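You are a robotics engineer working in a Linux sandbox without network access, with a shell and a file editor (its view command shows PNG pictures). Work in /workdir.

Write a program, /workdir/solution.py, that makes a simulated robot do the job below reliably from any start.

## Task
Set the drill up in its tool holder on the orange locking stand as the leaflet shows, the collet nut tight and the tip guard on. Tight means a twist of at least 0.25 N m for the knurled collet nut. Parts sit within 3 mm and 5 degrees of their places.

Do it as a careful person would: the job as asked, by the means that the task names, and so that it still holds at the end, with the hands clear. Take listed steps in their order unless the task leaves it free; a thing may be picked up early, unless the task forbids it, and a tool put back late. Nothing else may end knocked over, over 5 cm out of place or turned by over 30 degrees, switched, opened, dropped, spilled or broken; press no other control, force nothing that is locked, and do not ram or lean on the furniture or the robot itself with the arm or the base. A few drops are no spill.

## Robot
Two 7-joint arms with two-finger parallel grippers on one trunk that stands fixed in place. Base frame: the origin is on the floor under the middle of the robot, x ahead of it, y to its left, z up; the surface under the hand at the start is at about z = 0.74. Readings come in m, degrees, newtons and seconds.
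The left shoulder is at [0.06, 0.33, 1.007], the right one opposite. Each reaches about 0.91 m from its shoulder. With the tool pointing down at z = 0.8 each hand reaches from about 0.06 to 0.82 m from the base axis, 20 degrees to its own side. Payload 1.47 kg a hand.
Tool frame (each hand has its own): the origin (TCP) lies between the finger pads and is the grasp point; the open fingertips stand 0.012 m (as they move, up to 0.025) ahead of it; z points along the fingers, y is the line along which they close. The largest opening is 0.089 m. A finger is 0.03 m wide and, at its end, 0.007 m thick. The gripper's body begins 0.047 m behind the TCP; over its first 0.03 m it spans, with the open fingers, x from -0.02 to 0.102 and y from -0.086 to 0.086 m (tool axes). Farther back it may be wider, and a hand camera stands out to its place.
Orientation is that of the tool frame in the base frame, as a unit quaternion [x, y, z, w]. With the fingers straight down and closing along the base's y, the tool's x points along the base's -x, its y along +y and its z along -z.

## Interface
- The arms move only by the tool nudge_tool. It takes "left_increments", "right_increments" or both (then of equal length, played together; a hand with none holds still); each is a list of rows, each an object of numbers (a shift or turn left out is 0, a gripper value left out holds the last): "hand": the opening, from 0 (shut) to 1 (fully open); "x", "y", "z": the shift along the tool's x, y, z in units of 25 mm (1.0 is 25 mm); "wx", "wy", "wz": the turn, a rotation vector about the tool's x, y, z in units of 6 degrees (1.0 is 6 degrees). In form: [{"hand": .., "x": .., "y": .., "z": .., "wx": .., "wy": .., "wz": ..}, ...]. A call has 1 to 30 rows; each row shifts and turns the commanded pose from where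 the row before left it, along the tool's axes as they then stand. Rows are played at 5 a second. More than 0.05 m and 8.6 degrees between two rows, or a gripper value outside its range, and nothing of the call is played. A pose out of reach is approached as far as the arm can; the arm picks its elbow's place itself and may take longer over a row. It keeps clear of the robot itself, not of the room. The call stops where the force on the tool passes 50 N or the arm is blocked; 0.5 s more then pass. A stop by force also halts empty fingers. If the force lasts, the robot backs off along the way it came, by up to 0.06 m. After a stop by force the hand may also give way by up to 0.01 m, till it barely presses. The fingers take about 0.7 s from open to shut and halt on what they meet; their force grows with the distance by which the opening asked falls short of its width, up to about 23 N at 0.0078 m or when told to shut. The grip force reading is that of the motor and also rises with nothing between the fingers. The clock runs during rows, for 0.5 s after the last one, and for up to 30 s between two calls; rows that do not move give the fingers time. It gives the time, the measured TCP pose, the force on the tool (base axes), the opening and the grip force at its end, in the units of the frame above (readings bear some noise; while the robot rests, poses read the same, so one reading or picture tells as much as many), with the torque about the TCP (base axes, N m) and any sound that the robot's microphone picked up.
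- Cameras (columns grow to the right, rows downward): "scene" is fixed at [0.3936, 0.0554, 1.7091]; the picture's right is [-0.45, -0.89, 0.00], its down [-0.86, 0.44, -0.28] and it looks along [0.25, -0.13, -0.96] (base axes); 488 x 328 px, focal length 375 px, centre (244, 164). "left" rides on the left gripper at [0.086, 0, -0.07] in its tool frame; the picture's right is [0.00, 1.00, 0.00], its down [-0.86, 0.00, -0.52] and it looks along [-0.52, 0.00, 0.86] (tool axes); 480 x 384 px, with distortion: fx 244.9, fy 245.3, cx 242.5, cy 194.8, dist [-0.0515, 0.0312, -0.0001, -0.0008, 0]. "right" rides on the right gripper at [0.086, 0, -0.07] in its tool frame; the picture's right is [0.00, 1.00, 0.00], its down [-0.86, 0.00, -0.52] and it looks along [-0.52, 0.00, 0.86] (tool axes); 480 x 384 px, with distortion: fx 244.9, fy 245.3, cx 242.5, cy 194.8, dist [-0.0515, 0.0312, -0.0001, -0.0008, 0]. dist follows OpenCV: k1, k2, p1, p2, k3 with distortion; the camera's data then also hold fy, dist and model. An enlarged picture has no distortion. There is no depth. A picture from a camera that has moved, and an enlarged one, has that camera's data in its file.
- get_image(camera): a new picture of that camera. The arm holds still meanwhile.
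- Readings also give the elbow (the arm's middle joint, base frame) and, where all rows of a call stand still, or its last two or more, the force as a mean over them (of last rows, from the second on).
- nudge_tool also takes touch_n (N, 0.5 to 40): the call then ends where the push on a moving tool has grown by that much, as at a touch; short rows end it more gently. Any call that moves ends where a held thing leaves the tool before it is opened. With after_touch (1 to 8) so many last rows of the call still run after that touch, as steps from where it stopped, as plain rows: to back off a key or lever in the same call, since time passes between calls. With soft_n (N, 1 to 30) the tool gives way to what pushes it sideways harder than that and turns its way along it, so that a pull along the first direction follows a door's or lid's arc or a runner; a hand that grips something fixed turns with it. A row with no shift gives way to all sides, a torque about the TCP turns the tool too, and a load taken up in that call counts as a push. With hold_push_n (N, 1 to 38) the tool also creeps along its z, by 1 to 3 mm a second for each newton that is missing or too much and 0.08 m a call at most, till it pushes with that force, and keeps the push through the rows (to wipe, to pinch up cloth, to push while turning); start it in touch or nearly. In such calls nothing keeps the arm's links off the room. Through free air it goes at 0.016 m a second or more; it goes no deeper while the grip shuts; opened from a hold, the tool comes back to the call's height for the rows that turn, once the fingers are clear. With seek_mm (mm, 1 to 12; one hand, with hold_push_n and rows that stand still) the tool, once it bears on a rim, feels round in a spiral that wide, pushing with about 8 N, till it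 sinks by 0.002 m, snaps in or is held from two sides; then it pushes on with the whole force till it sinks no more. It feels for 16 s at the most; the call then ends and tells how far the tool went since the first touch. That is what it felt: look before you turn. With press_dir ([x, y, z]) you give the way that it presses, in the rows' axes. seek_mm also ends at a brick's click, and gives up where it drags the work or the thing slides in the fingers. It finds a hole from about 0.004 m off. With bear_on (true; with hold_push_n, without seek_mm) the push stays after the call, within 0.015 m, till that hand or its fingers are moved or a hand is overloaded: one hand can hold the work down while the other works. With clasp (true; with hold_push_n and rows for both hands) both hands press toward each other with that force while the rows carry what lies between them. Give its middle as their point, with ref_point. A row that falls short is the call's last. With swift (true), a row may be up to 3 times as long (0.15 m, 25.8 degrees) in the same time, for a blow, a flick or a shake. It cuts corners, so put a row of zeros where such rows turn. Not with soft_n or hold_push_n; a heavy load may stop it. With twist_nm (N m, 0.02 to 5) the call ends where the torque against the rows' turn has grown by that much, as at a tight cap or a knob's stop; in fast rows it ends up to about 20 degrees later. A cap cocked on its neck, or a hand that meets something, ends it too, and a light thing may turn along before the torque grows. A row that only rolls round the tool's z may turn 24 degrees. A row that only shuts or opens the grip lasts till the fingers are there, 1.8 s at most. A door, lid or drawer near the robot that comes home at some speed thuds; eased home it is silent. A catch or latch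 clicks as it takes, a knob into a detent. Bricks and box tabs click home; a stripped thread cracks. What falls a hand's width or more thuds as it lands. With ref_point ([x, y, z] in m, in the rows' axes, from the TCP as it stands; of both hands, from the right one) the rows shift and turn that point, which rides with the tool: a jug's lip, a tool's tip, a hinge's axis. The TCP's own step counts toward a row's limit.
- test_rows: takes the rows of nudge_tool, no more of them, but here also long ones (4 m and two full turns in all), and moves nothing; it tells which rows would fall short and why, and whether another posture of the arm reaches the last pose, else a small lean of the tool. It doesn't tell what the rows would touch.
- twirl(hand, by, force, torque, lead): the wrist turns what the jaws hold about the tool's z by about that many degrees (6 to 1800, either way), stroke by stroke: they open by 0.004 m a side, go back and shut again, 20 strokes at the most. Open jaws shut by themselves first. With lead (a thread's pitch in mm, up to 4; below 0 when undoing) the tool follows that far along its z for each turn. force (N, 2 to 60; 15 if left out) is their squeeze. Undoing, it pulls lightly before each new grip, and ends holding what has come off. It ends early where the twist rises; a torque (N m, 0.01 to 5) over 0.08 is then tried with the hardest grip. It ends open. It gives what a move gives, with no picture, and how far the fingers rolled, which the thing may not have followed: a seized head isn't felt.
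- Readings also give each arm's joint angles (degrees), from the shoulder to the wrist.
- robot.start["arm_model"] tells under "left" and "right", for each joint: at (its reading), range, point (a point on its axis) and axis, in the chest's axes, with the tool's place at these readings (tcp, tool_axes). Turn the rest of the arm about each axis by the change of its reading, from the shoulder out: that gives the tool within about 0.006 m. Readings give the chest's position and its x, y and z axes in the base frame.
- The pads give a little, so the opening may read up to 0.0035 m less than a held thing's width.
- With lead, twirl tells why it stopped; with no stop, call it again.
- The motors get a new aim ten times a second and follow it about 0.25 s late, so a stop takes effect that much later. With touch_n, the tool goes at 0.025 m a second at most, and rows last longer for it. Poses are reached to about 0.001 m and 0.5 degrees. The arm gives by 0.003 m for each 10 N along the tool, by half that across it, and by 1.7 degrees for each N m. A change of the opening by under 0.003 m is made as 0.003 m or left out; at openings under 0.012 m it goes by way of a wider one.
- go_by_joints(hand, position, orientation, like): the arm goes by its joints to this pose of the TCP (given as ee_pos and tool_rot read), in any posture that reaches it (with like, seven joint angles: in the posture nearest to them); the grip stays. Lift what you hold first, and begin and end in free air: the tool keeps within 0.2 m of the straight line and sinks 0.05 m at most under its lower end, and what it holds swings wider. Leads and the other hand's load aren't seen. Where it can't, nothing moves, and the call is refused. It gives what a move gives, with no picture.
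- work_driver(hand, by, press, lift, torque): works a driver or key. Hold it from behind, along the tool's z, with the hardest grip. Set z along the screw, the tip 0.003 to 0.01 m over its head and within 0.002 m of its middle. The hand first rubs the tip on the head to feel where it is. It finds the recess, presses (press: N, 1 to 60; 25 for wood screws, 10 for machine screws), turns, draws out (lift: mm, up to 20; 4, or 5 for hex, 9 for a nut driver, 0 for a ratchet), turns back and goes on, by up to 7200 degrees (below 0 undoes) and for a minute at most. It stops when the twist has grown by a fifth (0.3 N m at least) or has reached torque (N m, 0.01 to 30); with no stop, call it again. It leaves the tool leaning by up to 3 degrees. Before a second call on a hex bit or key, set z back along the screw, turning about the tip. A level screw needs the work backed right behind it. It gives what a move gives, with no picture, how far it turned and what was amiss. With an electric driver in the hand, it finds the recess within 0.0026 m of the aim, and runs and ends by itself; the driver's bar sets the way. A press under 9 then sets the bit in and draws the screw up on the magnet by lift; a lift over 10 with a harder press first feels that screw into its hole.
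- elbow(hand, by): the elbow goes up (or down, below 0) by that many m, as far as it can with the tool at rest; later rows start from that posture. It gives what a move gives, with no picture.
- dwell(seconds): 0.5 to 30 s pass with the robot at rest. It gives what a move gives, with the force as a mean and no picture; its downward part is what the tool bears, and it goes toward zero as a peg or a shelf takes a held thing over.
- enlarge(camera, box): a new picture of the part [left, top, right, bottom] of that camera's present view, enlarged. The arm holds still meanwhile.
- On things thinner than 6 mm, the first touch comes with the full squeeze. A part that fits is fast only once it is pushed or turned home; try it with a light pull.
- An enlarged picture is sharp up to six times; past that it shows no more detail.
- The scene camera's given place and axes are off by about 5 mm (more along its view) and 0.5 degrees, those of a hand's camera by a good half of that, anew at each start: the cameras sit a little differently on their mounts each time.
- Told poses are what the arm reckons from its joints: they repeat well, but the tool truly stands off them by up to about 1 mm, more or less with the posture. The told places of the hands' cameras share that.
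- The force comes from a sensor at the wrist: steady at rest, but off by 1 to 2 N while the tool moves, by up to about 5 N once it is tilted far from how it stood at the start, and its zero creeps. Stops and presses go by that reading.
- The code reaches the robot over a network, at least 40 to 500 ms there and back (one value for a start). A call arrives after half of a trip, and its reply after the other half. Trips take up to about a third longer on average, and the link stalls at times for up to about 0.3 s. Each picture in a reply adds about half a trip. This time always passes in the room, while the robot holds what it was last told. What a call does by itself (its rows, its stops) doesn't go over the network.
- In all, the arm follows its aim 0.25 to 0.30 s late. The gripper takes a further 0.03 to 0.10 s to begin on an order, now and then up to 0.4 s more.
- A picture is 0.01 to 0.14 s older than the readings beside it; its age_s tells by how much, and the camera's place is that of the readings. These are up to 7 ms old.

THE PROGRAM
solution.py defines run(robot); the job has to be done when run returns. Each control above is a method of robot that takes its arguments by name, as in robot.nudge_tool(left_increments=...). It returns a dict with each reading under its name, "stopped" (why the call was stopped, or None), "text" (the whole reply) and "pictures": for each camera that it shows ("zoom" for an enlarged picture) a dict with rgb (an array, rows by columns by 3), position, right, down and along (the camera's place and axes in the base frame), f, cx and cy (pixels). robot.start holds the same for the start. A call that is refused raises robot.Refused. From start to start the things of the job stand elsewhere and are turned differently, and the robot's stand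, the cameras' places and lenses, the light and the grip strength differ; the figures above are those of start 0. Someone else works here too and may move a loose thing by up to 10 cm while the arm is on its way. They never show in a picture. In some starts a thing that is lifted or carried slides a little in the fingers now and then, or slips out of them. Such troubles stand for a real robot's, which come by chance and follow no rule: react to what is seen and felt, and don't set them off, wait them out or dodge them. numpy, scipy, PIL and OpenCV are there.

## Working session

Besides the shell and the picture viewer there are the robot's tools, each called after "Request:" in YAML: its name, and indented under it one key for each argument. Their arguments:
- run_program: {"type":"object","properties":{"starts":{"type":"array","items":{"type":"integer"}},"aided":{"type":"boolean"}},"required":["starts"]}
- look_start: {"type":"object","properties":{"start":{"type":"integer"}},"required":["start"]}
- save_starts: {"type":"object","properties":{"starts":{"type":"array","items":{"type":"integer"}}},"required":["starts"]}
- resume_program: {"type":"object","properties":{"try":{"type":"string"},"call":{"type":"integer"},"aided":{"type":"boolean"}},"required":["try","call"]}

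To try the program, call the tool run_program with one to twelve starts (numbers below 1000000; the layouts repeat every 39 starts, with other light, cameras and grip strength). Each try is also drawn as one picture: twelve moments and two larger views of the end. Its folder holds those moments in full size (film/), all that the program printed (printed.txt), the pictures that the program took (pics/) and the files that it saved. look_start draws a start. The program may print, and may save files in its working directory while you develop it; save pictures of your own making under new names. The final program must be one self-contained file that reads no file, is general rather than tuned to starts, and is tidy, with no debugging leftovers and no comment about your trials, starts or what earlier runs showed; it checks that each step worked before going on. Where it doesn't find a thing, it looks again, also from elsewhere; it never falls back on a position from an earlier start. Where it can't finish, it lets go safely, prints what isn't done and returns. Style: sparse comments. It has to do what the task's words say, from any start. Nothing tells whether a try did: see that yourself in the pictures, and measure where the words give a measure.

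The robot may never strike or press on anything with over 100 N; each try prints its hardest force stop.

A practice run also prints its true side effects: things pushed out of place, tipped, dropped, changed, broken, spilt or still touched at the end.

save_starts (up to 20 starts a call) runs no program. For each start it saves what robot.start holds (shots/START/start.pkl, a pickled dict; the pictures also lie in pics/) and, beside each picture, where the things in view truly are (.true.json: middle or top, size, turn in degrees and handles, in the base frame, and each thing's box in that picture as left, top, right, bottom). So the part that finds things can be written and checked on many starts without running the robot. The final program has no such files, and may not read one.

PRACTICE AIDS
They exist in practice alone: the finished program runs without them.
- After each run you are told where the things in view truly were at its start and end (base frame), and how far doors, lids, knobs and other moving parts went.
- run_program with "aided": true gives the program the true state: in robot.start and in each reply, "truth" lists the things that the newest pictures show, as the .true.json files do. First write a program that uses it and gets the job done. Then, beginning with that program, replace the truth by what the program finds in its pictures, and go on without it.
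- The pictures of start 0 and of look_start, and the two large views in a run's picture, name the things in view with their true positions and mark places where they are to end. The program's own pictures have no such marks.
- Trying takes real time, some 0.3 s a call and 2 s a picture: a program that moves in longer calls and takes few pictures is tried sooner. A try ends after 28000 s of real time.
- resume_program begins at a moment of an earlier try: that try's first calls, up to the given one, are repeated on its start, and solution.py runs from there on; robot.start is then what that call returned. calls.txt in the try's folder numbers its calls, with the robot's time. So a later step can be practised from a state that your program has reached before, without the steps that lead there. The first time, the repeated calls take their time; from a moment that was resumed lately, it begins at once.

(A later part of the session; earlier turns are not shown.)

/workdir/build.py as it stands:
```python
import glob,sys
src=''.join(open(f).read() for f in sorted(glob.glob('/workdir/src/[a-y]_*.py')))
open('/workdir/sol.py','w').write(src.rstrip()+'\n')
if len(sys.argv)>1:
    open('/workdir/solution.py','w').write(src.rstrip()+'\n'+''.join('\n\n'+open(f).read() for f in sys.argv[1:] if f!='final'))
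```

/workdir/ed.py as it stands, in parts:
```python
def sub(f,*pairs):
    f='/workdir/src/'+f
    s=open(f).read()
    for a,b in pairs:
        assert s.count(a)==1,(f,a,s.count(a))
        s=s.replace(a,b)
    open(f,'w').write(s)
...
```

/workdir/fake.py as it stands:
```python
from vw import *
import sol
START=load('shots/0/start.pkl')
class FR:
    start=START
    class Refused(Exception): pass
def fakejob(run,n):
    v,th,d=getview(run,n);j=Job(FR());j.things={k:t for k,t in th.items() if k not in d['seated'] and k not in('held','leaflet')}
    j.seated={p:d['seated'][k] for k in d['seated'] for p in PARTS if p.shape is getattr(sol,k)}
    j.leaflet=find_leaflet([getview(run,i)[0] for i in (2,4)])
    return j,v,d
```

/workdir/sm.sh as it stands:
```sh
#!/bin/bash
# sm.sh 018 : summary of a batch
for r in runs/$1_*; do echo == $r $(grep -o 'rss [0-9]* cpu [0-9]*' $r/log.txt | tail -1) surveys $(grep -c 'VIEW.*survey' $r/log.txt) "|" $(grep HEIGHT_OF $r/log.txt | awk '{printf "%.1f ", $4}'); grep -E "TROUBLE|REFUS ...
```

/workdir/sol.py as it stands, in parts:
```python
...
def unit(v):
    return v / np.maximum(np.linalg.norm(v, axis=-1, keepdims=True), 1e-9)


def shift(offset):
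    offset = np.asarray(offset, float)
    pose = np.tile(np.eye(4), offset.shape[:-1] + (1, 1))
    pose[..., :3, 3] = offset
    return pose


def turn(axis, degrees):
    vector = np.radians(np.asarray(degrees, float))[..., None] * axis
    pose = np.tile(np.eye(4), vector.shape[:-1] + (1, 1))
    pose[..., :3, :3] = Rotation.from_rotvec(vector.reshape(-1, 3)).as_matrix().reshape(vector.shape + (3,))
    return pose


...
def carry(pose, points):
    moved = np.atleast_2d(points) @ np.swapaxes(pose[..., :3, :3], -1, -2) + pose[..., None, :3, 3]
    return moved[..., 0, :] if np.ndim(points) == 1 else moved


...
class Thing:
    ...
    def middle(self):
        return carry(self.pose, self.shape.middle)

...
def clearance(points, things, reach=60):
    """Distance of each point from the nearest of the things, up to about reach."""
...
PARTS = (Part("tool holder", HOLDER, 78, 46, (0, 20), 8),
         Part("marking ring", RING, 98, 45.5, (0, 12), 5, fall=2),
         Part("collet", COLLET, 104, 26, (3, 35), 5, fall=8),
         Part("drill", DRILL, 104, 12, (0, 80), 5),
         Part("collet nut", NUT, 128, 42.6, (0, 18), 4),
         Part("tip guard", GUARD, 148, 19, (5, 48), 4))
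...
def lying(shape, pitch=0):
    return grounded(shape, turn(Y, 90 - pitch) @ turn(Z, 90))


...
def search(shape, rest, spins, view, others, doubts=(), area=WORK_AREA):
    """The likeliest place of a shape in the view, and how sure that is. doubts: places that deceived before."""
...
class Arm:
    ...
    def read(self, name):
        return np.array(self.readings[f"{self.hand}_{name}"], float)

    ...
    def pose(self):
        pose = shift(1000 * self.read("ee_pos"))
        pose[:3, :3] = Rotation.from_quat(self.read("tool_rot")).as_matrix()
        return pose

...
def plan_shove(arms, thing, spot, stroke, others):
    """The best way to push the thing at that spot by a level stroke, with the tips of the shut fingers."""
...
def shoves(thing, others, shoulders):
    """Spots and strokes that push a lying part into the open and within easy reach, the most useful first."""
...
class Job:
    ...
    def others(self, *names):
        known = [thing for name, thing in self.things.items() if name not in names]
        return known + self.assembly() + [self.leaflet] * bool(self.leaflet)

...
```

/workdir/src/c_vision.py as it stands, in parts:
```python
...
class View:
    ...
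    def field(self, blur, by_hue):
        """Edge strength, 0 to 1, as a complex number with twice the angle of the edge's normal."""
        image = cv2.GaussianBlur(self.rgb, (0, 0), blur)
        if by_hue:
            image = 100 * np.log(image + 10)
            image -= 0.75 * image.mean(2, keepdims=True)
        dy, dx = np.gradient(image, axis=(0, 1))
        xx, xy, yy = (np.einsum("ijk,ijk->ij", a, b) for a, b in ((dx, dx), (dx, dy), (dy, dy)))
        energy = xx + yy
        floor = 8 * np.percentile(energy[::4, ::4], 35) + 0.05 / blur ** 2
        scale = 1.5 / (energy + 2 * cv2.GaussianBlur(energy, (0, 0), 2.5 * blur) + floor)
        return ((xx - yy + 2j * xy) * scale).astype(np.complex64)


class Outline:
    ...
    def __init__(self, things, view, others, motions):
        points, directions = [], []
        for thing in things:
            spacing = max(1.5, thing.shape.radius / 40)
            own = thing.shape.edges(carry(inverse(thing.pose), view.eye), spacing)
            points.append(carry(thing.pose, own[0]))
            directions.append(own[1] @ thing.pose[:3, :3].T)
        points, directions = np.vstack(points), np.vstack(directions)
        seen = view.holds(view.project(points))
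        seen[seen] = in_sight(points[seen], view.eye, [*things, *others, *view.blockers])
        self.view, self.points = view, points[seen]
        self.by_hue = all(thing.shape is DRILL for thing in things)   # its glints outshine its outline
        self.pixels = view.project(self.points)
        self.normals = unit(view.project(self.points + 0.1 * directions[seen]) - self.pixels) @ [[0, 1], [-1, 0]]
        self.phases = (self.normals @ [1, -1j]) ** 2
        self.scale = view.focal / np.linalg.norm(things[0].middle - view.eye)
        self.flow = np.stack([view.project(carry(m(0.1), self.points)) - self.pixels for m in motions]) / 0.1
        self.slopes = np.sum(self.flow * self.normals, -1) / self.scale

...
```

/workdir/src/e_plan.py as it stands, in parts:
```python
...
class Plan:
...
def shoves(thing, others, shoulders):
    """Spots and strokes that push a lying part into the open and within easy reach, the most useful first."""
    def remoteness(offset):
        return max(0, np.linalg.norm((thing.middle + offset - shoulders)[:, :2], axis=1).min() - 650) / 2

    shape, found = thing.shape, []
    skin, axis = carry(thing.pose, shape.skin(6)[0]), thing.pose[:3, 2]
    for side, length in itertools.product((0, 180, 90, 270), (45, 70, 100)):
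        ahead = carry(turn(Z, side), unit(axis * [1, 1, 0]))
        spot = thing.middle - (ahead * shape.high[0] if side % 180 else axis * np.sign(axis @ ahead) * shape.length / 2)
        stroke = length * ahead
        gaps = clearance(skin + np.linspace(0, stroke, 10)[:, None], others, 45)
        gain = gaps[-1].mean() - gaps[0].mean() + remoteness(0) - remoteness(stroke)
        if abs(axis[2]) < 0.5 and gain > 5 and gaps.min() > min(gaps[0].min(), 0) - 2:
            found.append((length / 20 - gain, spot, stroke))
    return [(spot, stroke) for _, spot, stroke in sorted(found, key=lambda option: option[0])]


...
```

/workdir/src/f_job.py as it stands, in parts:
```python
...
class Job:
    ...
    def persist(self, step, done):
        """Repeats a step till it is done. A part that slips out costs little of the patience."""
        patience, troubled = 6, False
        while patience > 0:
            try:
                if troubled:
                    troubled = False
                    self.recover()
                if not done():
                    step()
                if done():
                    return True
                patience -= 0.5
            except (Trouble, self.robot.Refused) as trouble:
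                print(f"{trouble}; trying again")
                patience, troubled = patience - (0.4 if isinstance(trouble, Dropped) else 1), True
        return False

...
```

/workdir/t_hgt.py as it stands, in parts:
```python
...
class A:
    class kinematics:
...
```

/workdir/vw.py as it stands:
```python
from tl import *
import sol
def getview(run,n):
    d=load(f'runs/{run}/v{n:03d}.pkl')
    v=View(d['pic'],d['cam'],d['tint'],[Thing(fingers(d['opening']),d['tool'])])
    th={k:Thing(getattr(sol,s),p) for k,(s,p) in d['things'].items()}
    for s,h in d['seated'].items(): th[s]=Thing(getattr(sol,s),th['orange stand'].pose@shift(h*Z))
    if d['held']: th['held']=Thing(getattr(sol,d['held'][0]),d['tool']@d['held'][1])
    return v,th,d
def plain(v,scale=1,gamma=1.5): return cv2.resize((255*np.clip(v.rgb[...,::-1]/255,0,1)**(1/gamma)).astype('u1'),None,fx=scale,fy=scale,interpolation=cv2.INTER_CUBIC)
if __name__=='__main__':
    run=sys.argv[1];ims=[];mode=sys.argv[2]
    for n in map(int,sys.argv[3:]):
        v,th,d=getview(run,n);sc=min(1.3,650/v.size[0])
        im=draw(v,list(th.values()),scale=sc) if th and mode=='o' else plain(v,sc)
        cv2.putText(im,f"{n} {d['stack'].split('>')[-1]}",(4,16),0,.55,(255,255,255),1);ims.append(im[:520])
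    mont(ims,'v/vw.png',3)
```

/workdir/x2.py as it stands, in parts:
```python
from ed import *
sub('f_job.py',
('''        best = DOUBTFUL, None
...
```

```bash
cd /workdir; for s in 234 235 239 249; do echo == $s; grep -E "WALL|ROOM|TROUBLE|EXAMINE|FIND (drill |tip)|stopped" runs/025_start$s/log.txt | grep -v "drill rack" | awk '/WALL (drill|tip)/{b=""} {b=b"\n"$0} END{print b}' | head -24 | cut -c1-185; done
```

```text
== 234

[123 t228] WALL tip guard orange stand 0 target [732.1  43.6 750.5]
[129 t267] EXAMINE 14 GUARD [559.   -0.8 764. ] ax [  0   0 100] TRUTH err [0.  1.2 0. ] tilt 0 est 0.0 d [-1.1  1.5  0. ] 0deg q0.73 0s
[139 t291]   nudge r [759.3  18.9 771.3] F [0.4, -0.2, 0.5] w18.9 {'touch_n': 3.5} stopped in row 23 (right hand): the force on the tool changed by as much as was asked; the commanded p
[145 t302] EXAMINE 15 GUARD [764.8  42.6 750.5] ax [  -2 -100   -5] TRUTH err [ 0.8 -0.4 -0.5] tilt 93 est 92.6 d [ 2.6 -1.   0. ] 1deg q0.55 4s
[171 t333] FIND tip guard GUARD [735.9  42.6 750.5] ax [  -4 -100   -5] TRUTH err [ 0.9 -0.4  0.5] tilt 93 est 92.6 7.9s
[171 t333] WALL placed {'name': 'tip guard', 'centre': [0.735, 0.043, 0.75], 'size': [0.023, 0.023, 0.048], 'yaw': 178.0, 'tilt': 93, 'foot_top_z': [0.735, 0.765]}
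[171 t333] ROOM none
[171 t333] TROUBLE rearrange>make_room the tip guard cannot be grasped where it is
[187 t356] FIND tip guard None 19.5s
[203 t376] FIND tip guard None 9.2s
[219 t395] FIND tip guard None 1.4s
[235 t410] FIND tip guard None 9.9s
[235 t410] FIND tip guard GUARD [737.3  29.6 764. ] ax [  0   0 100] TRUTH err [  2.3 -13.4  14. ] tilt 93 est 0.0 46.3s
[242 t449] EXAMINE 26 GUARD [735.7  43.3 750.5] ax [  -3 -100   -5] TRUTH err [0.7 0.3 0.5] tilt 93 est 92.6 d [ -1.6  13.7 -13.5] 93deg q0.60 3s
[242 t449] ROOM none
[242 t449] TROUBLE rearrange>make_room the tip guard cannot be grasped where it is
[260 t468] FIND tip guard None 13.0s
[276 t489] FIND tip guard None 9.4s
[292 t508] FIND tip guard None 4.0s
[308 t526] FIND tip guard None 12.5s
[308 t526] FIND tip guard GUARD [736.5  29.7 764. ] ax [  0   0 100] TRUTH err [  1.5 -13.3  14. ] tilt 93 est 0.0 30.0s
[315 t567] EXAMINE 35 GUARD [735.9  43.5 750.5] ax [  -3 -100   -5] TRUTH err [0.9 0.5 0.5] tilt 93 est 92.6 d [ -0.6  13.8 -13.5] 93deg q0.59 2s
[315 t567] ROOM none
== 235

[18 t21] WALL drill orange stand 0 target [682.1 107.1 745.9]
[24 t66] EXAMINE 5 DRILL [695.1 -73.4 782.5] ax [  0   0 100] TRUTH err [ 5.1  1.6 -3.5] tilt 0 est 0.0 d [ 3.7 -0.4  0. ] 0deg q0.48 0s
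[34 t93]   nudge l [712.4  62.6 764.1] F [-0.4, 0.0, 0.3] w11.5 {'touch_n': 3.5} stopped in row 23 (left hand): the force on the tool changed by as much as was asked; the commanded pose
[41 t107] EXAMINE 6 DRILL [713.1 106.4 745.9] ax [   0 -100    0] TRUTH err [-0.9  1.4 -0.1] tilt 90 est 90.0 d [ 1.  -0.7  0. ] 0deg q0.62 7s
[67 t145] FIND drill DRILL [683.  104.7 745.9] ax [   6 -100    0] TRUTH err [ 0.   0.7 -0.1] tilt 90 est 90.0 9.1s
[67 t145] WALL placed {'name': 'drill bit', 'centre': [0.683, 0.104, 0.746], 'size': [0.012, 0.012, 0.085], 'yaw': -177.0, 'tilt': 90, 'foot_top_z': [0.739, 0.753]}
[67 t145] ROOM none
[67 t145] TROUBLE rearrange>make_room the drill cannot be grasped where it is
[83 t172] FIND drill None 9.9s
[99 t199] FIND drill None 16.8s
[115 t227] FIND drill DRILL [685.9  83.8 745.9] ax [   6 -100    0] TRUTH err [  2.9 -20.2  -0.1] tilt 90 est 90.0 4.3s
[115 t227] ROOM none
[115 t227] TROUBLE rearrange>make_room the drill cannot be grasped where it is
[132 t258] FIND drill None 7.6s
[148 t284] FIND drill None 9.5s
[164 t312] FIND drill DRILL [688.   50.9 745.9] ax [ -7 100   0] TRUTH err [  5.  -53.1  -0.1] tilt 90 est 90.0 20.4s
[171 t345] EXAMINE 21 DRILL [682.8 103.2 745.9] ax [   5 -100    0] TRUTH err [-0.2 -0.8 -0.1] tilt 90 est 90.0 d [-5.2 52.3 -0. ] 179deg q0.45 6s
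[171 t345] ROOM none
[171 t345] TROUBLE rearrange>make_room the drill cannot be grasped where it is
[189 t366] FIND drill None 13.6s
[205 t392] FIND drill None 13.3s
[221 t420] FIND drill DRILL [680.  111.3 782.5] ax [  0   0 100] TRUTH err [-3.   7.3 36.5] tilt 90 est 0.0 10.4s
[226 t447] EXAMINE 28 DRILL [683.8 102.1 745.9] ax [   5 -100    0] TRUTH err [ 0.8 -1.9 -0.1] tilt 90 est 90.0 d [  3.8  -9.1 -36.6] 90deg q0.56 4s
== 239

[18 t17] WALL drill orange stand 270 target [656.  -73.6 745.9]
[24 t59] EXAMINE 5 DRILL [ 690.  -176.1  786.5] ax [  0   0 100] TRUTH err [ 0.  -1.1  0.5] tilt 0 est 0.0 d [0.9 0.7 0. ] 0deg q0.57 0s
[33 t80]   nudge r [ 667.  -103.5  767.5] F [0.0, -0.3, 0.2] w11.9 {'touch_n': 3.5} stopped in row 23 (right hand): the force on the tool changed by as much as was asked; the commanded 
[39 t90] EXAMINE 6 DRILL [ 656.  -102.9  745.9] ax [100   0   0] TRUTH err [ 1.  -0.9 -0.1] tilt 90 est 90.0 d [0.1 0.8 0. ] 0deg q0.59 10s
[65 t121] FIND drill DRILL [655.4 -76.  745.9] ax [100  -1   0] TRUTH err [-0.6 -0.  -0.1] tilt 90 est 90.0 11.4s
[65 t121] WALL placed {'name': 'drill bit', 'centre': [0.656, -0.076, 0.746], 'size': [0.012, 0.012, 0.085], 'yaw': -90.0, 'tilt': 90, 'foot_top_z': [0.737, 0.754]}
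[65 t121] ROOM none
[65 t121] TROUBLE rearrange>make_room the drill cannot be grasped where it is
[81 t144] FIND drill None 16.8s
[97 t164] FIND drill None 15.4s
[113 t186] FIND drill None 8.5s
[129 t208] FIND drill None 13.6s
[129 t208] FIND drill DRILL [655.2 -77.  745.9] ax [100  -1   0] TRUTH err [-0.8 -1.  -0.1] tilt 90 est 90.0 54.7s
[129 t208] ROOM none
[129 t208] TROUBLE rearrange>make_room the drill cannot be grasped where it is
[146 t252] FIND drill None 6.9s
[162 t273] FIND drill None 5.8s
[178 t295] FIND drill None 8.2s
[194 t318] FIND drill None 25.7s
[194 t318] FIND drill DRILL [ 582.9 -124.4  745.9] ax [12 99  0] TRUTH err [-73.1 -48.4  -0.1] tilt 90 est 90.0 92.2s
[200 t358] EXAMINE 25 DRILL [ 583.6 -124.8  745.9] ax [21 98  0] TRUTH err [-72.4 -48.8  -0.1] tilt 90 est 90.0 d [ 0.7 -0.4  0. ] 5deg q0.03 5s
[217 t373] FIND drill None 12.4s
[233 t394] FIND drill None 11.9s
== 249

[166 t309] WALL drill orange stand 270 target [611.1  21.4 745.9]
[169 t315] EXAMINE 18 DRILL [490.   60.2 745.9] ax [100   0   0] TRUTH err [ 0.   0.2 -0.1] tilt 90 est 90.0 d [0.  0.2 0. ] 0deg q0.49 2s
[176 t333]   nudge r [618.7  47.8 766.8] F [0.3, -0.1, 0.3] w11.5 {'touch_n': 3.5} stopped in row 23 (right hand): the force on the tool changed by as much as was asked; the commanded p
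[186 t349] EXAMINE 19 DRILL [612.   53.8 745.9] ax [100  -4   0] TRUTH err [ 1.   0.8 -0.1] tilt 90 est 90.0 d [0.8 2.4 0. ] 2deg q0.48 8s
[213 t381] FIND drill DRILL [611.6  21.3 745.9] ax [100  -7   0] TRUTH err [ 2.6 -0.7 -0.1] tilt 90 est 90.0 25.3s
[213 t381] WALL placed {'name': 'drill bit', 'centre': [0.609, 0.022, 0.746], 'size': [0.012, 0.012, 0.085], 'yaw': 87.0, 'tilt': 90, 'foot_top_z': [0.738, 0.754]}
[213 t381] ROOM none
[213 t381] TROUBLE rearrange>make_room the drill cannot be grasped where it is
[229 t411] FIND drill None 26.2s
[245 t433] FIND drill None 12.3s
[261 t454] FIND drill None 2.1s
[277 t471] FIND drill None 9.8s
[277 t471] FIND drill DRILL [611.4  21.4 745.9] ax [100  -6   0] TRUTH err [ 2.4 -0.6 -0.1] tilt 90 est 90.0 44.3s
[277 t471] ROOM none
[277 t471] TROUBLE rearrange>make_room the drill cannot be grasped where it is
[294 t513] FIND drill None 12.4s
[310 t535] FIND drill None 8.2s
[326 t555] FIND drill None 2.1s
[342 t572] FIND drill None 17.3s
[342 t572] FIND drill DRILL [611.7  21.2 745.9] ax [100  -5   0] TRUTH err [ 2.7 -0.8 -0.1] tilt 90 est 90.0 34.7s
[342 t572] ROOM none
[342 t572] TROUBLE rearrange>make_room the drill cannot be grasped where it is
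[359 t615] FIND drill None 10.8s
```

```bash
cd /workdir; export OMP_NUM_THREADS=1 OPENBLAS_NUM_THREADS=1; cat > t_n4.py <<'E'
from fake import *
for run,n,k,c,yaw in (('025_start234',26,5,(735.7,43.3),-92),('025_start235',21,3,(683,104),-87),('025_start239',10,3,(655.4,-76),0),('025_start249',23,3,(611.6,21.3),-4)):
    j,v,d=fakejob(run,n);part=PARTS[k];j.first_leaflet=j.leaflet
    th=j.things[part.name]=Thing(part.shape,shift([*c,0])@turn(Z,yaw)@lying(part.shape,-2.6*(k==5)));others=j.others(part.name)
    print(run,{k:t.middle[:2].round() for k,t in j.things.items()},j.leaflet.pose[:2,3])
    skin,axis=carry(th.pose,th.shape.skin(6)[0]),th.pose[:3,2]
    for side in (0,180,90,270):
        ahead=carry(turn(Z,side),unit(axis*[1,1,0]));o=[]
        for L in (45,70,100):
            g=clearance(skin+np.linspace(0,L*ahead,10)[:,None],others,45);o.append('%.1f/%.1f'%(g[-1].mean()-g[0].mean(),g.min()))
        print('  ',ahead.round(1),'gain/min',o,'start min %.1f'%g[0].min())
    for spot,stroke in shoves(th,others,[a.kinematics.shoulder for a in j.arms]):
        p=plan_shove(j.arms,th,spot,stroke,others);print('   ',spot,stroke,p and p.cost)
E
python3 t_n4.py
```

```text
025_start234 {'orange stand': array([678.,  51.]), 'blue stand': array([682., 220.]), 'drill rack': array([ 740., -150.]), 'tool holder': array([694., -41.]), 'collet nut': array([561., -81.]), 'marking ring': array([789., 123.]), 'collet': array([ 567., -145.]), 'drill': array([400., 100.]), 'tip guard': array([736.,  43.])} [868.21 -24.38]
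   [-0. -1.  0.] gain/min ['-3.4/1.1', '-6.5/-5.4', '-4.0/-6.4'] start min 4.0
   [0. 1. 0.] gain/min ['-0.4/3.0', '1.8/2.9', '11.2/2.9'] start min 4.0
   [ 1. -0.  0.] gain/min ['28.0/4.0', '28.7/4.0', '15.4/4.0'] start min 4.0
   [-1.  0.  0.] gain/min ['-20.5/-13.3', '-20.5/-13.4', '-9.9/-13.5'] start min 4.0
    [734.86  19.34 749.41] [ 3.49 99.94  0.  ] None
    [734.86  19.34 749.41] [ 2.44 69.96  0.  ] None
    [734.86  19.34 749.41] [ 1.57 44.97  0.  ] None
    [724.21  43.7  750.5 ] [44.97 -1.57  0.  ] None
025_start235 {'orange stand': array([630., 101.]), 'blue stand': array([631., 266.]), 'drill rack': array([ 690., -101.]), 'tool holder': array([632., 190.]), 'collet nut': array([448., 119.]), 'marking ring': array([642., 361.]), 'tip guard': array([528., 119.]), 'collet': array([693., 171.]), 'drill': array([683., 104.])} [798.69 155.04]
   [ 0.1 -1.   0. ] gain/min ['2.7/0.3', '9.4/0.3', '13.9/0.3'] start min 0.3
   [-0.1  1.   0. ] gain/min ['-3.1/-3.2', '-1.2/-3.5', '3.3/-3.5'] start min 0.3
   [1.  0.1 0. ] gain/min ['32.7/0.3', '26.5/0.3', '-0.4/-6.7'] start min 0.3
   [-1.  -0.1  0. ] gain/min ['-10.9/-7.5', '-10.5/-7.5', '-4.1/-7.5'] start min 0.3
    [677.01 103.69 745.93] [44.94  2.36  0.  ] None
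025_start239 {'orange stand': array([631.,  -2.]), 'blue stand': array([629., 169.]), 'drill rack': array([ 690., -202.]), 'tool holder': array([730., -92.]), 'collet nut': array([ 517., -159.]), 'marking ring': array([696., 227.]), 'tip guard': array([590., -97.]), 'collet': array([517., 280.]), 'drill': array([655., -76.])} [839.98  74.23]
   [1. 0. 0.] gain/min ['-3.7/-7.3', '-4.1/-7.3', '0.3/-7.3'] start min 3.4
   [-1.  0.  0.] gain/min ['-0.8/3.4', '6.0/3.4', '18.6/3.4'] start min 3.4
   [0. 1. 0.] gain/min ['-7.4/-7.2', '-8.9/-7.5', '-7.8/-7.5'] start min 3.4
   [-0. -1.  0.] gain/min ['19.4/3.4', '11.0/-0.4', '8.7/-8.5'] start min 3.4
    [655.4  -70.   745.93] [ -0. -45.   0.] None
    [697.9  -76.   745.93] [-100.    0.    0.] None
    [655.4  -70.   745.93] [ -0. -70.   0.] None
    [697.9  -76.   745.93] [-70.   0.   0.] None
025_start249 {'orange stand': array([582., -50.]), 'blue stand': array([582., 119.]), 'drill rack': array([ 640., -250.]), 'tool holder': array([652., -32.]), 'marking ring': array([473., 199.]), 'tip guard': array([ 551., -228.]), 'collet': array([387., 133.]), 'collet nut': array([407.,   0.]), 'drill': array([612.,  21.])} [785.08   7.87]
   [ 1.  -0.1  0. ] gain/min ['9.4/0.0', '20.3/0.0', '30.3/0.2'] start min 0.2
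   [-1.   0.1  0. ] gain/min ['1.9/0.0', '8.9/0.0', '21.2/0.1'] start min 0.2
   [0.1 1.  0. ] gain/min ['10.7/0.2', '5.7/-4.2', '5.1/-7.5'] start min 0.2
   [-0.1 -1.   0. ] gain/min ['-7.0/-7.5', '-9.6/-7.5', '-7.3/-7.5'] start min 0.2
    [654.    18.34 745.93] [-99.76   6.98   0.  ] None
    [611.18  15.31 745.93] [ 3.14 44.89  0.  ] None
    [654.    18.34 745.93] [-69.83   4.88   0.  ] None
```

```bash
cd /workdir; cat > /tmp/e.py <<'E'
from ed import *
sub('e_plan.py',
('''        gain = gaps[-1].mean() - gaps[0].mean() + remoteness(0) - remoteness(stroke)
        if abs(axis[2]) < 0.5 and gain > 5 and gaps.min() > min(gaps[0].min(), 0) - 2:
            found.append((length / 20 - gain, spot, stroke))
''','''        freer, nearer = gaps[-1].mean() - gaps[0].mean(), remoteness(0) - remoteness(stroke)
        if abs(axis[2]) < 0.5 and freer + max(nearer, 0) > 5 and gaps.min() > min(gaps[0].min(), 0) - 2:
            found.append((length / 20 - freer - nearer, spot, stroke))
'''))
E
PYTHONPATH=. python3 /tmp/e.py; python3 build.py dbg.py; export OMP_NUM_THREADS=1 OPENBLAS_NUM_THREADS=1; python3 t_n4.py | grep -v gain | cut -c1-100; cp -r src src_026
```

```text
025_start234 {'orange stand': array([678.,  51.]), 'blue stand': array([682., 220.]), 'drill rack': 
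    [734.86  19.34 749.41] [ 3.49 99.94  0.  ] None
    [734.86  19.34 749.41] [ 2.44 69.96  0.  ] None
    [734.86  19.34 749.41] [ 1.57 44.97  0.  ] None
    [724.21  43.7  750.5 ] [44.97 -1.57  0.  ] None
    [724.21  43.7  750.5 ] [69.96 -2.44  0.  ] None
    [724.21  43.7  750.5 ] [99.94 -3.49  0.  ] None
025_start235 {'orange stand': array([630., 101.]), 'blue stand': array([631., 266.]), 'drill rack': 
    [677.01 103.69 745.93] [44.94  2.36  0.  ] None
    [680.78 146.44 745.93] [  3.66 -69.9    0.  ] None
    [677.01 103.69 745.93] [69.9   3.66  0.  ] None
    [680.78 146.44 745.93] [  5.23 -99.86   0.  ] None
025_start239 {'orange stand': array([631.,  -2.]), 'blue stand': array([629., 169.]), 'drill rack': 
    [655.4  -70.   745.93] [ -0. -45.   0.] None
    [697.9  -76.   745.93] [-100.    0.    0.] None
    [655.4  -70.   745.93] [ -0. -70.   0.] None
    [697.9  -76.   745.93] [-70.   0.   0.] None
025_start249 {'orange stand': array([582., -50.]), 'blue stand': array([582., 119.]), 'drill rack': 
    [654.    18.34 745.93] [-99.76   6.98   0.  ] None
    [611.18  15.31 745.93] [ 3.14 44.89  0.  ] None
    [654.    18.34 745.93] [-69.83   4.88   0.  ] None
    [569.2   24.26 745.93] [44.89 -3.14  0.  ] 5.41089987766251
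    [569.2   24.26 745.93] [69.83 -4.88  0.  ] None
    [569.2   24.26 745.93] [99.76 -6.98  0.  ] None
```

Request:
run_program:
  starts: [273,274,275,276,277,278,279,280,281,282,283,284]
  aided: true

```text
start 273: the program ran to its end; ended at 513 s after 210 calls; force stops 0; side effects: none; picture: runs/026_start273/film.png
truly, at the start (base frame, m): tool holder middle [0.694, -0.041, 0.762], turned 179.0 degrees; marking ring middle [0.788, 0.125, 0.746], turned -124.0 degrees; collet middle [0.566, -0.145, 0.76], turned 95.0 degrees; drill bit middle [0.74, -0.125, 0.786], turned 180.0 degrees; tip guard middle [0.559, -0.002, 0.764], turned -60.0 degrees; knurled collet nut middle [0.56, -0.081, 0.753], turned -148.0 degrees
truly, at the end (base frame, m): tool holder middle [0.68, 0.049, 0.809], turned 90.0 degrees; marking ring middle [0.68, 0.049, 0.844], turned -135.0 degrees; collet middle [0.68, 0.049, 0.864], turned 122.0 degrees; drill bit middle [0.68, 0.049, 0.886], turned -161.0 degrees; tip guard middle [0.681, 0.049, 0.912], turned -49.0 degrees; knurled collet nut middle [0.68, 0.049, 0.875], turned -154.0 degrees
The drill is set up. real 1024 s

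start 274: the program ran to its end; ended at 468 s after 225 calls; force stops 0; side effects: none; picture: runs/026_start274/film.png
truly, at the start (base frame, m): tool holder middle [0.63, 0.193, 0.762], turned -175.0 degrees; marking ring middle [0.641, 0.365, 0.746], turned -33.0 degrees; collet middle [0.694, 0.171, 0.76], turned 124.0 degrees; drill bit middle [0.69, -0.075, 0.786], turned 180.0 degrees; tip guard middle [0.528, 0.118, 0.764], turned -86.0 degrees; knurled collet nut middle [0.447, 0.122, 0.753], turned -29.0 degrees
truly, at the end (base frame, m): tool holder middle [0.63, 0.099, 0.809], turned -89.0 degrees; marking ring middle [0.63, 0.099, 0.844], turned -71.0 degrees; collet middle [0.63, 0.099, 0.864], turned 117.0 degrees; drill bit middle [0.63, 0.099, 0.886], turned -159.0 degrees; tip guard middle [0.631, 0.099, 0.912], turned -67.0 degrees; knurled collet nut middle [0.63, 0.099, 0.875], turned -42.0 degrees
The drill is set up. real 922 s

start 275: the program ran to its end; ended at 499 s after 226 calls; force stops 0; side effects: none; picture: runs/026_start275/film.png
truly, at the start (base frame, m): tool holder middle [0.653, 0.005, 0.762], turned -60.0 degrees; marking ring middle [0.361, 0.174, 0.746], turned -27.0 degrees; collet middle [0.666, 0.179, 0.76], turned -37.0 degrees; drill bit middle [0.64, -0.225, 0.786], turned 180.0 degrees; tip guard middle [0.549, -0.19, 0.764], turned 27.0 degrees; knurled collet nut middle [0.417, -0.157, 0.753], turned -16.0 degrees
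truly, at the end (base frame, m): tool holder middle [0.58, -0.05, 0.809], turned 89.0 degrees; marking ring middle [0.58, -0.05, 0.844], turned -67.0 degrees; collet middle [0.58, -0.05, 0.864], turned -60.0 degrees; tip guard middle [0.58, -0.05, 0.912], turned 37.0 degrees; knurled collet nut middle [0.58, -0.05, 0.875], turned -20.0 degrees
The drill is set up. real 922 s

start 276: the program ran to its end; ended at 459 s after 191 calls; force stops 0; side effects: none; picture: runs/026_start276/film.png
truly, at the start (base frame, m): tool holder middle [0.538, 0.06, 0.762], turned -91.0 degrees; marking ring middle [0.62, 0.337, 0.746], turned -20.0 degrees; collet middle [0.418, 0.163, 0.76], turned -72.0 degrees; drill bit middle [0.69, -0.125, 0.786], turned 180.0 degrees; tip guard middle [0.634, -0.11, 0.764], turned 172.0 degrees; knurled collet nut middle [0.836, -0.215, 0.753], turned 150.0 degrees
truly, at the end (base frame, m): tool holder middle [0.63, 0.05, 0.809], turned -90.0 degrees; marking ring middle [0.63, 0.05, 0.844], turned -48.0 degrees; collet middle [0.63, 0.05, 0.864], turned -81.0 degrees; drill bit middle [0.631, 0.05, 0.886], turned -160.0 degrees; tip guard middle [0.63, 0.05, 0.912], turned -168.0 degrees; knurled collet nut middle [0.63, 0.05, 0.875], turned 155.0 degrees
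The drill is set up. real 836 s

start 277: the program ran to its end; ended at 444 s after 195 calls; force stops 0; side effects: none; picture: runs/026_start277/film.png
truly, at the start (base frame, m): tool holder middle [0.611, 0.187, 0.762], turned 171.0 degrees; marking ring middle [0.429, -0.008, 0.746], turned -173.0 degrees; collet middle [0.497, 0.068, 0.76], turned -51.0 degrees; drill bit middle [0.64, -0.225, 0.786], turned -180.0 degrees; tip guard middle [0.495, -0.133, 0.764], turned 70.0 degrees; knurled collet nut middle [0.58, -0.177, 0.753], turned 76.0 degrees
truly, at the end (base frame, m): tool holder middle [0.58, -0.05, 0.809], turned -91.0 degrees; marking ring middle [0.58, -0.05, 0.844], turned -166.0 degrees; collet middle [0.58, -0.05, 0.864], turned -58.0 degrees; drill bit middle [0.58, -0.051, 0.886], turned -164.0 degrees; tip guard middle [0.581, -0.05, 0.912], turned 89.0 degrees; knurled collet nut middle [0.58, -0.05, 0.875], turned 60.0 degrees
The drill is set up. real 935 s

start 278: the program ran to its end; ended at 496 s after 216 calls; force stops 0; side effects: none; picture: runs/026_start278/film.png
truly, at the start (base frame, m): tool holder middle [0.729, -0.09, 0.762], turned 89.0 degrees; marking ring middle [0.697, 0.229, 0.746], turned 17.0 degrees; collet middle [0.516, 0.282, 0.76], turned 123.0 degrees; drill bit middle [0.69, -0.175, 0.786], turned -180.0 degrees; tip guard middle [0.589, -0.096, 0.764], turned 138.0 degrees; knurled collet nut middle [0.517, -0.158, 0.753], turned 4.0 degrees
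truly, at the end (base frame, m): tool holder middle [0.63, 0.0, 0.809], turned -91.0 degrees; marking ring middle [0.63, 0.0, 0.844], turned -4.0 degrees; collet middle [0.63, 0.0, 0.864], turned 108.0 degrees; drill bit middle [0.63, 0.0, 0.886], turned -169.0 degrees; tip guard middle [0.631, 0.0, 0.912], turned 88.0 degrees; knurled collet nut middle [0.63, 0.0, 0.875], turned -8.0 degrees
The drill is set up. real 983 s

start 279: the program ran to its end; ended at 451 s after 198 calls; force stops 0; side effects: none; picture: runs/026_start279/film.png
truly, at the start (base frame, m): tool holder middle [0.586, 0.155, 0.762], turned -171.0 degrees; marking ring middle [0.504, 0.111, 0.746], turned -114.0 degrees; collet middle [0.569, -0.025, 0.76], turned -33.0 degrees; drill bit middle [0.69, -0.125, 0.786], turned 180.0 degrees; tip guard middle [0.624, -0.054, 0.764], turned 62.0 degrees; knurled collet nut middle [0.733, 0.004, 0.753], turned -82.0 degrees
truly, at the end (base frame, m): tool holder middle [0.63, 0.05, 0.809], turned -89.0 degrees; marking ring middle [0.63, 0.05, 0.844], turned -98.0 degrees; collet middle [0.63, 0.05, 0.864], turned -27.0 degrees; drill bit middle [0.63, 0.05, 0.886], turned -156.0 degrees; tip guard middle [0.63, 0.05, 0.912], turned 85.0 degrees; knurled collet nut middle [0.63, 0.05, 0.875], turned -87.0 degrees
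The drill is set up. real 862 s

start 280: the program ran to its end; ended at 481 s after 206 calls; force stops 0; side effects: none; picture: runs/026_start280/film.png
truly, at the start (base frame, m): tool holder middle [0.507, -0.004, 0.762], turned -129.0 degrees; marking ring middle [0.437, 0.32, 0.746], turned 132.0 degrees; collet middle [0.442, -0.008, 0.76], turned 107.0 degrees; drill bit middle [0.64, -0.075, 0.786], turned 180.0 degrees; tip guard middle [0.821, -0.083, 0.764], turned 72.0 degrees; knurled collet nut middle [0.511, 0.137, 0.753], turned -34.0 degrees
truly, at the end (base frame, m): tool holder middle [0.58, 0.099, 0.809], turned 90.0 degrees; marking ring middle [0.58, 0.099, 0.844], turned 104.0 degrees; collet middle [0.58, 0.099, 0.864], turned 131.0 degrees; drill bit middle [0.58, 0.099, 0.886], turned -170.0 degrees; tip guard middle [0.58, 0.1, 0.912], turned 91.0 degrees; knurled collet nut middle [0.58, 0.099, 0.875], turned -82.0 degrees
The drill is set up. real 951 s

start 281: the program ran to its end; ended at 515 s after 226 calls; force stops 0; side effects: none; picture: runs/026_start281/film.png
truly, at the start (base frame, m): tool holder middle [0.459, -0.121, 0.762], turned 89.0 degrees; marking ring middle [0.371, -0.07, 0.746], turned -68.0 degrees; collet middle [0.447, 0.166, 0.76], turned -62.0 degrees; drill bit middle [0.69, -0.275, 0.786], turned 180.0 degrees; tip guard middle [0.518, -0.134, 0.764], turned 162.0 degrees; knurled collet nut middle [0.753, -0.086, 0.753], turned 94.0 degrees
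truly, at the end (base frame, m): tool holder middle [0.63, -0.1, 0.809], turned 91.0 degrees; marking ring middle [0.63, -0.1, 0.844], turned -70.0 degrees; collet middle [0.63, -0.101, 0.864], turned -91.0 degrees; drill bit middle [0.63, -0.101, 0.886], turned -159.0 degrees; tip guard middle [0.631, -0.101, 0.912], turned 142.0 degrees; knurled collet nut middle [0.63, -0.1, 0.875], turned 64.0 degrees
the fingers shut to 0 mm on the marking ring; trying again
The drill is set up. real 970 s

start 282: the program ran to its end; ended at 440 s after 203 calls; force stops 0; side effects: none; picture: runs/026_start282/film.png
truly, at the start (base frame, m): tool holder middle [0.658, 0.132, 0.762], turned 14.0 degrees; marking ring middle [0.42, -0.038, 0.746], turned 115.0 degrees; collet middle [0.583, -0.262, 0.76], turned 88.0 degrees; drill bit middle [0.69, -0.275, 0.786], turned 180.0 degrees; tip guard middle [0.545, -0.017, 0.764], turned 1.0 degrees; knurled collet nut middle [0.828, -0.394, 0.753], turned 89.0 degrees
truly, at the end (base frame, m): tool holder middle [0.63, -0.101, 0.809], turned -91.0 degrees; marking ring middle [0.63, -0.101, 0.844], turned 85.0 degrees; collet middle [0.63, -0.1, 0.864], turned 107.0 degrees; drill bit middle [0.63, -0.1, 0.886], turned -160.0 degrees; tip guard middle [0.63, -0.1, 0.912], turned -10.0 degrees; knurled collet nut middle [0.63, -0.101, 0.875], turned 77.0 degrees
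The drill is set up. real 911 s

start 283: the program ran to its end; ended at 445 s after 190 calls; force stops 0; side effects: none; picture: runs/026_start283/film.png
truly, at the start (base frame, m): tool holder middle [0.456, -0.113, 0.762], turned 119.0 degrees; marking ring middle [0.567, 0.173, 0.746], turned 47.0 degrees; collet middle [0.598, 0.294, 0.76], turned -139.0 degrees; drill bit middle [0.69, -0.275, 0.786], turned 180.0 degrees; tip guard middle [0.717, -0.194, 0.764], turned 156.0 degrees; knurled collet nut middle [0.546, 0.091, 0.753], turned -7.0 degrees
truly, at the end (base frame, m): tool holder middle [0.63, -0.1, 0.809], turned 90.0 degrees; marking ring middle [0.63, -0.101, 0.844], turned 16.0 degrees; collet middle [0.63, -0.1, 0.864], turned -175.0 degrees; drill bit middle [0.63, -0.1, 0.886], turned -170.0 degrees; tip guard middle [0.631, -0.1, 0.912], turned 166.0 degrees; knurled collet nut middle [0.63, -0.1, 0.875], turned -42.0 degrees
The drill is set up. real 928 s

start 284: the program ran to its end; ended at 471 s after 203 calls; force stops 0; side effects: none; picture: runs/026_start284/film.png
truly, at the start (base frame, m): tool holder middle [0.532, 0.216, 0.762], turned -117.0 degrees; marking ring middle [0.446, -0.002, 0.746], turned 102.0 degrees; collet middle [0.585, -0.152, 0.76], turned -46.0 degrees; drill bit middle [0.64, -0.225, 0.786], turned 180.0 degrees; tip guard middle [0.427, -0.121, 0.764], turned -58.0 degrees; knurled collet nut middle [0.481, -0.21, 0.753], turned 53.0 degrees
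truly, at the end (base frame, m): tool holder middle [0.58, -0.05, 0.809], turned -89.0 degrees; marking ring middle [0.58, -0.05, 0.844], turned 115.0 degrees; collet middle [0.58, -0.05, 0.864], turned -30.0 degrees; drill bit middle [0.58, -0.05, 0.886], turned -168.0 degrees; tip guard middle [0.581, -0.05, 0.912], turned -58.0 degrees; knurled collet nut middle [0.58, -0.05, 0.875], turned 40.0 degrees
The drill is set up. real 943 s
```

View /workdir/runs/026_start281/film.png

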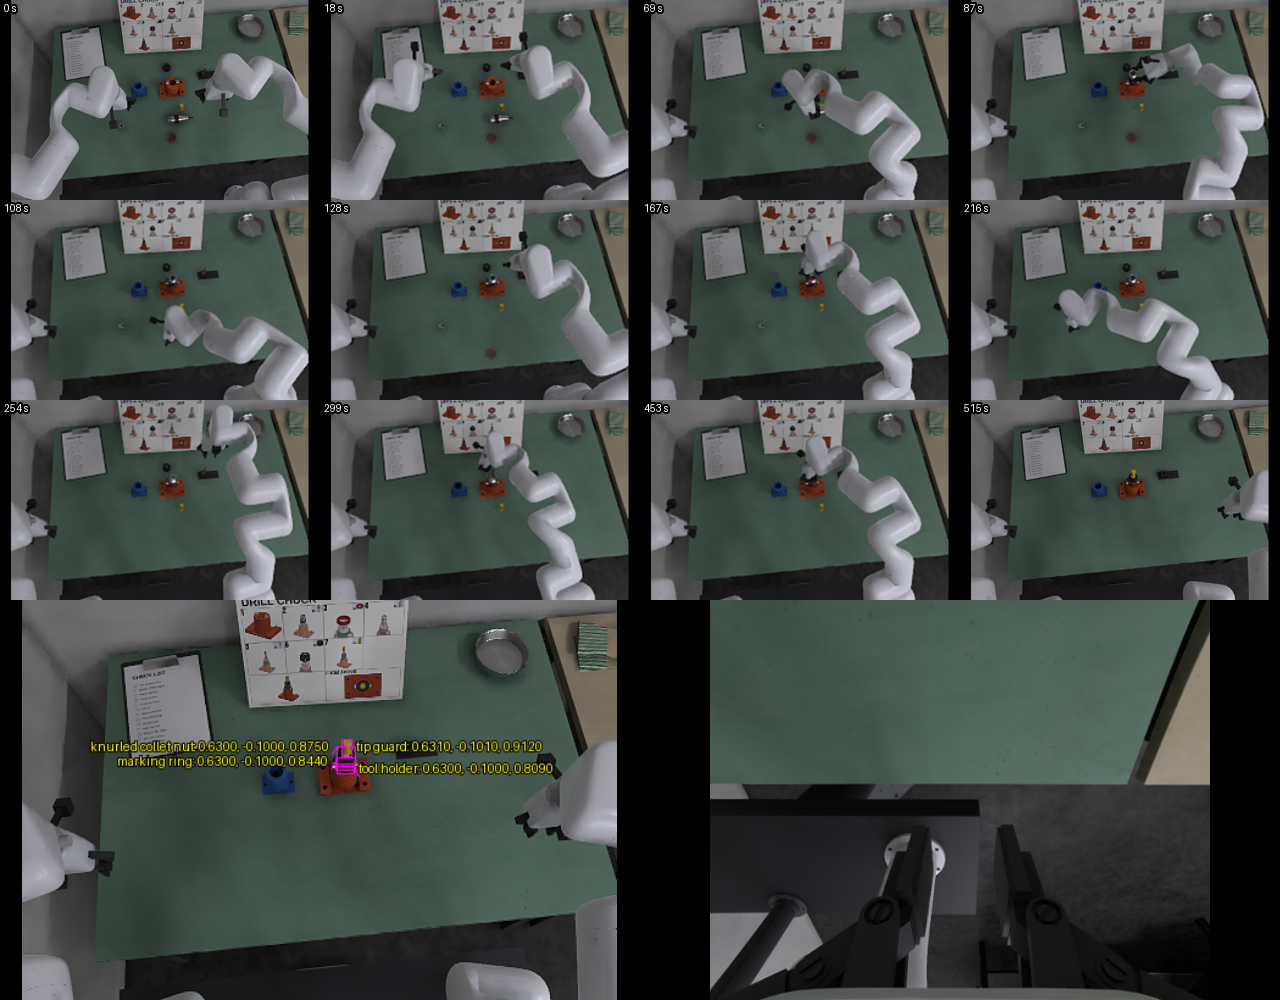

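```bash
cd /workdir; ./sm.sh 026 | cut -c1-150; grep -h -A1 "twirl" runs/026_start273/log.txt | cut -c1-420; grep -B14 -A3 TROUBLE runs/026_start281/log.txt | cut -c1-170
```

```text
== runs/026_start273 rss 307 cpu 134 surveys 4 | 78.0 97.4 102.7 102.2 127.6 121.4 144.8
== runs/026_start274 rss 299 cpu 96 surveys 4 | 86.0 77.8 96.8 102.6 100.7 126.8 121.8 146.8
== runs/026_start275 rss 300 cpu 94 surveys 6 | 77.0 97.2 103.8 98.4 128.2 122.3 147.0
== runs/026_start276 rss 297 cpu 97 surveys 4 | 78.2 96.7 102.3 102.5 127.5 121.5 147.8
== runs/026_start277 rss 311 cpu 107 surveys 4 | 77.1 97.4 103.6 100.5 127.8 121.7 146.6
== runs/026_start278 rss 300 cpu 116 surveys 6 | 76.9 97.5 103.5 100.5 127.3 121.7 147.8
== runs/026_start279 rss 310 cpu 89 surveys 4 | 77.3 97.6 103.5 101.6 126.4 120.4 148.0
== runs/026_start280 rss 302 cpu 116 surveys 4 | 76.9 97.1 103.1 103.0 126.9 121.2 147.6
== runs/026_start281 rss 315 cpu 108 surveys 6 | 77.7 97.2 103.0 101.9 127.3 121.1 148.4
[56 t121] TROUBLE install>take the fingers shut to 0 mm on the marking ring
== runs/026_start282 rss 318 cpu 109 surveys 4 | 77.5 97.1 102.8 100.1 127.0 121.0 147.2
== runs/026_start283 rss 311 cpu 103 surveys 4 | 77.9 97.2 103.1 100.3 127.7 121.8 147.1
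== runs/026_start284 rss 302 cpu 100 surveys 4 | 78.8 97.5 102.9 101.5 127.5 121.3 147.0
[30 t68] REFUSED go_by_joints it found no way there; nothing moved
[176 t409]   twirl l [680.5  49.4 893.1] F [-0.1, -0.5, -0.2] w63.6   {'fingers rolled': 1060.0, 'strokes': 7}
[177 t455]   twirl l [681.   48.8 891.9] F [-0.2, -0.4, -0.5] w63.6  the twist at the wrist rose to the torque asked for {'fingers rolled': 394.0, 'strokes': 5}
[177 t455] TEXT clock: 455.3 | left_ee_pos: [0.681, 0.0488, 0.8919] | left_tool_rot: [0.997, -0.08, 0.001, 0.001] | left_contact_force: [-0.2, -0.4, -0.5] | left_mean force: [-0.2, -0.24, -0.35] | left_wrist_torque: [0.07, -0.04, 0.01] | left_grip_width: 0.0636 | left_grip_force: 0.1 | left_joint angles: [23.9, 48.7, 0.9, 57.8, -0
[47 t102] VIEW 8 install>check>height_of>look_at_stand right lens [ 83.4  -0.2 -70.2] rss 315 cpu 57
[47 t102] STAND [ 630.5 -100.4] d [-0.3 -0.5]
[47 t102] HEIGHT_OF 77.7021194055892
[47 t102] PLAN marking ring right cost 4.3/0.7/1.1 lean 0 tip [ 0. -0.  3.] tilt 0 open 57.5 1.3s
[48 t108]   go_by r [371.3 -68.9 825.7] F [0.2, 0.1, 0.4] w58.1   
[50 t109] VIEW 9 install>take>close_in>look_closely right lens [ 83.4  -0.2 -70.2] rss 315 cpu 60
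[50 t109] EXAMINE 9 RING [371.3 -69.8 746. ] ax [  0   0 100] TRUTH err [0.3 0.2 0. ] tilt 0 est 0.0 d [-0.8 -0.3  0. ] 0deg q0.76 0s
[50 t109] PLAN marking ring right cost 4.0/0.7/0.7 lean 0 tip [ 0. -0.  3.] tilt 0 open 57.5 0.1s
[51 t111]   nudge r [371.8 -70.1 826.1] F [-0.3, 0.2, 0.1] w58.1   
[52 t114]   nudge r [371.2 -70.  786.3] F [-0.2, 0.1, 0.5] w58.1 {'touch_n': 4}  
[53 t116]   nudge r [371.  -69.8 766.4] F [-0.2, 0.2, 0.3] w58.1 {'touch_n': 4}  
[54 t117]   nudge r [370.9 -69.8 766.5] F [0.0, 0.1, 0.4] w0.0   
[55 t118]   nudge r [371.  -69.8 766.5] F [0.0, 0.0, 0.5] w57.6   
[56 t121]   nudge r [371.  -70.1 826.9] F [0.0, 0.0, 0.3] w57.6   
[56 t121] TROUBLE install>take the fingers shut to 0 mm on the marking ring
[56 t121] PLAN marking ring right cost 4.0/0.7/0.8 lean 0 tip [ 0. -0.  3.] tilt 0 open 57.5 0.9s
[57 t123]   go_by r [371.1 -69.9 826.5] F [-0.1, 0.2, 0.4] w57.6   
[59 t124] VIEW 10 install>take>close_in>look_closely right lens [ 83.4  -0.2 -70.2] rss 315 cpu 61
```

```bash
cd /workdir; python3 build.py; python3 - <<'E'
import ast,re,collections
s=open('sol.py').read();t=ast.parse(s)
names=collections.Counter(re.findall(r'[A-Za-z_]\w*',s))
print('once:',[n for n,c in names.items() if c==1 and re.search(r'(def |class |self\.|^)'+n+r'\b\s*(=|\(|:)',s,re.M)])
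for f in ast.walk(t):
    if isinstance(f,(ast.FunctionDef,)):
        used={n.id for n in ast.walk(f) if isinstance(n,ast.Name) and isinstance(n.ctx,ast.Load)}
        st={n.id for n in ast.walk(f) if isinstance(n,ast.Name) and isinstance(n.ctx,ast.Store)}|{a.arg for a in f.args.args}
        if st-used-{'_','self'}: print(f.name,st-used-{'_','self'})
for i,l in enumerate(s.split('\n'),1):
    if len(l)>120: print(i,len(l))
print(len(s.split('\n')), [l.strip() for l in s.split('\n') if '#' in l and '----' not in l])
E
python3 -m pyflakes sol.py; python3 -m pycodestyle --max-line-length=120 sol.py | head
```

```text
once: ['run']
1753 ['seat: float       # height of its origin over the table once it is in place', 'band: tuple       # the stretch of its axis where the pads can hold it', 'push: float       # N', 'fall: float = 0   # how far it may slide home by its own weight', 'self.by_hue = all(thing.shape is DRILL for thing in things)   # its glints outshine its outline', "perches = (shift(rise * ray / ray[2]) @ pose for rise in (0, 7, 14))   # it may lie on a stand's foot", 'self.aimed = None   # where the last move was to end, unless it was stopped', "tool: np.ndarray   # in the part's frame", 'poses: np.ndarray   # of the part', 'rise: float         # how far above them the hand must be able to start', 'fall: float = 0     # how far above them it may let go', "if len(touching) < 8 or part.shape is GUARD and touching.min() < low + 3:   # clear of the guard's flange", 'self.things = {}   # fixtures and loose parts, by name', 'self.seated = {}   # height over the table of each part that is in place', 'self.banned = []   # grasps that failed', 'self.doubts = []   # places where a close look did not bear a find out', 'self.shoved = []   # spots at which something was pushed',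 "best = 0.5 if part.shape is COLLET else DOUBTFUL, None   # the holder's bare nose looks much like the collet"]
python3.13: No module named pyflakes
python3.13: No module named pycodestyle
```

```bash
cd /workdir; cat > /tmp/e.py <<'E'
from ed import *
sub('f_job.py',
('''            except (Trouble, self.robot.Refused) as trouble:
                print(f"{trouble}; trying again")
''','''            except Exception as trouble:   # whatever it was, the hands must still be freed
                print(f"{trouble}; trying again")
'''),
('''            except (Trouble, self.robot.Refused) as trouble:
                print(trouble)
''','''            except Exception as trouble:
                print(f"the {arm.hand} hand is not parked: {trouble}")
'''))
sub('c_vision.py',
('''        """Edge strength, 0 to 1, as a complex number with twice the angle of the edge's normal."""
''','''        """Edge strength, 0 to 1, as a complex number with twice the angle of the edge's normal.

        by_hue plays brightness down, so that glints and shadows count for little.
        """
'''),
("   # its glints outshine its outline",""))
E
PYTHONPATH=. python3 /tmp/e.py; python3 build.py final; cp -r src src_027; python3 -c "import solution"; tail -22 solution.py; grep -nE "open\(|pickle|environ|import " solution.py
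```

```text
                              lambda p=part: self.seated[p] == p.seat - NUT_TRAVEL))
        for index, (_, step, done) in enumerate(tasks):
            self.banned, self.doubts, self.shoved = [], [], []
            if not self.persist(step, done):
                return [name for name, _, _ in tasks[index:]]
        return []

    def finish(self):
        for arm in self.arms:
            try:
                if arm.part:
                    self.recover()
                self.travel(arm, self.parking(arm))
            except Exception as trouble:
                print(f"the {arm.hand} hand is not parked: {trouble}")


def run(robot):
    job = Job(robot)
    undone = job.work()
    job.finish()
    print("Not done: " + ", ".join(undone) if undone else "The drill is set up.")
5:import itertools
6:from dataclasses import dataclass, replace
7:from functools import lru_cache
9:import cv2
10:import numpy as np
11:from scipy import ndimage
12:from scipy.spatial.transform import Rotation
```

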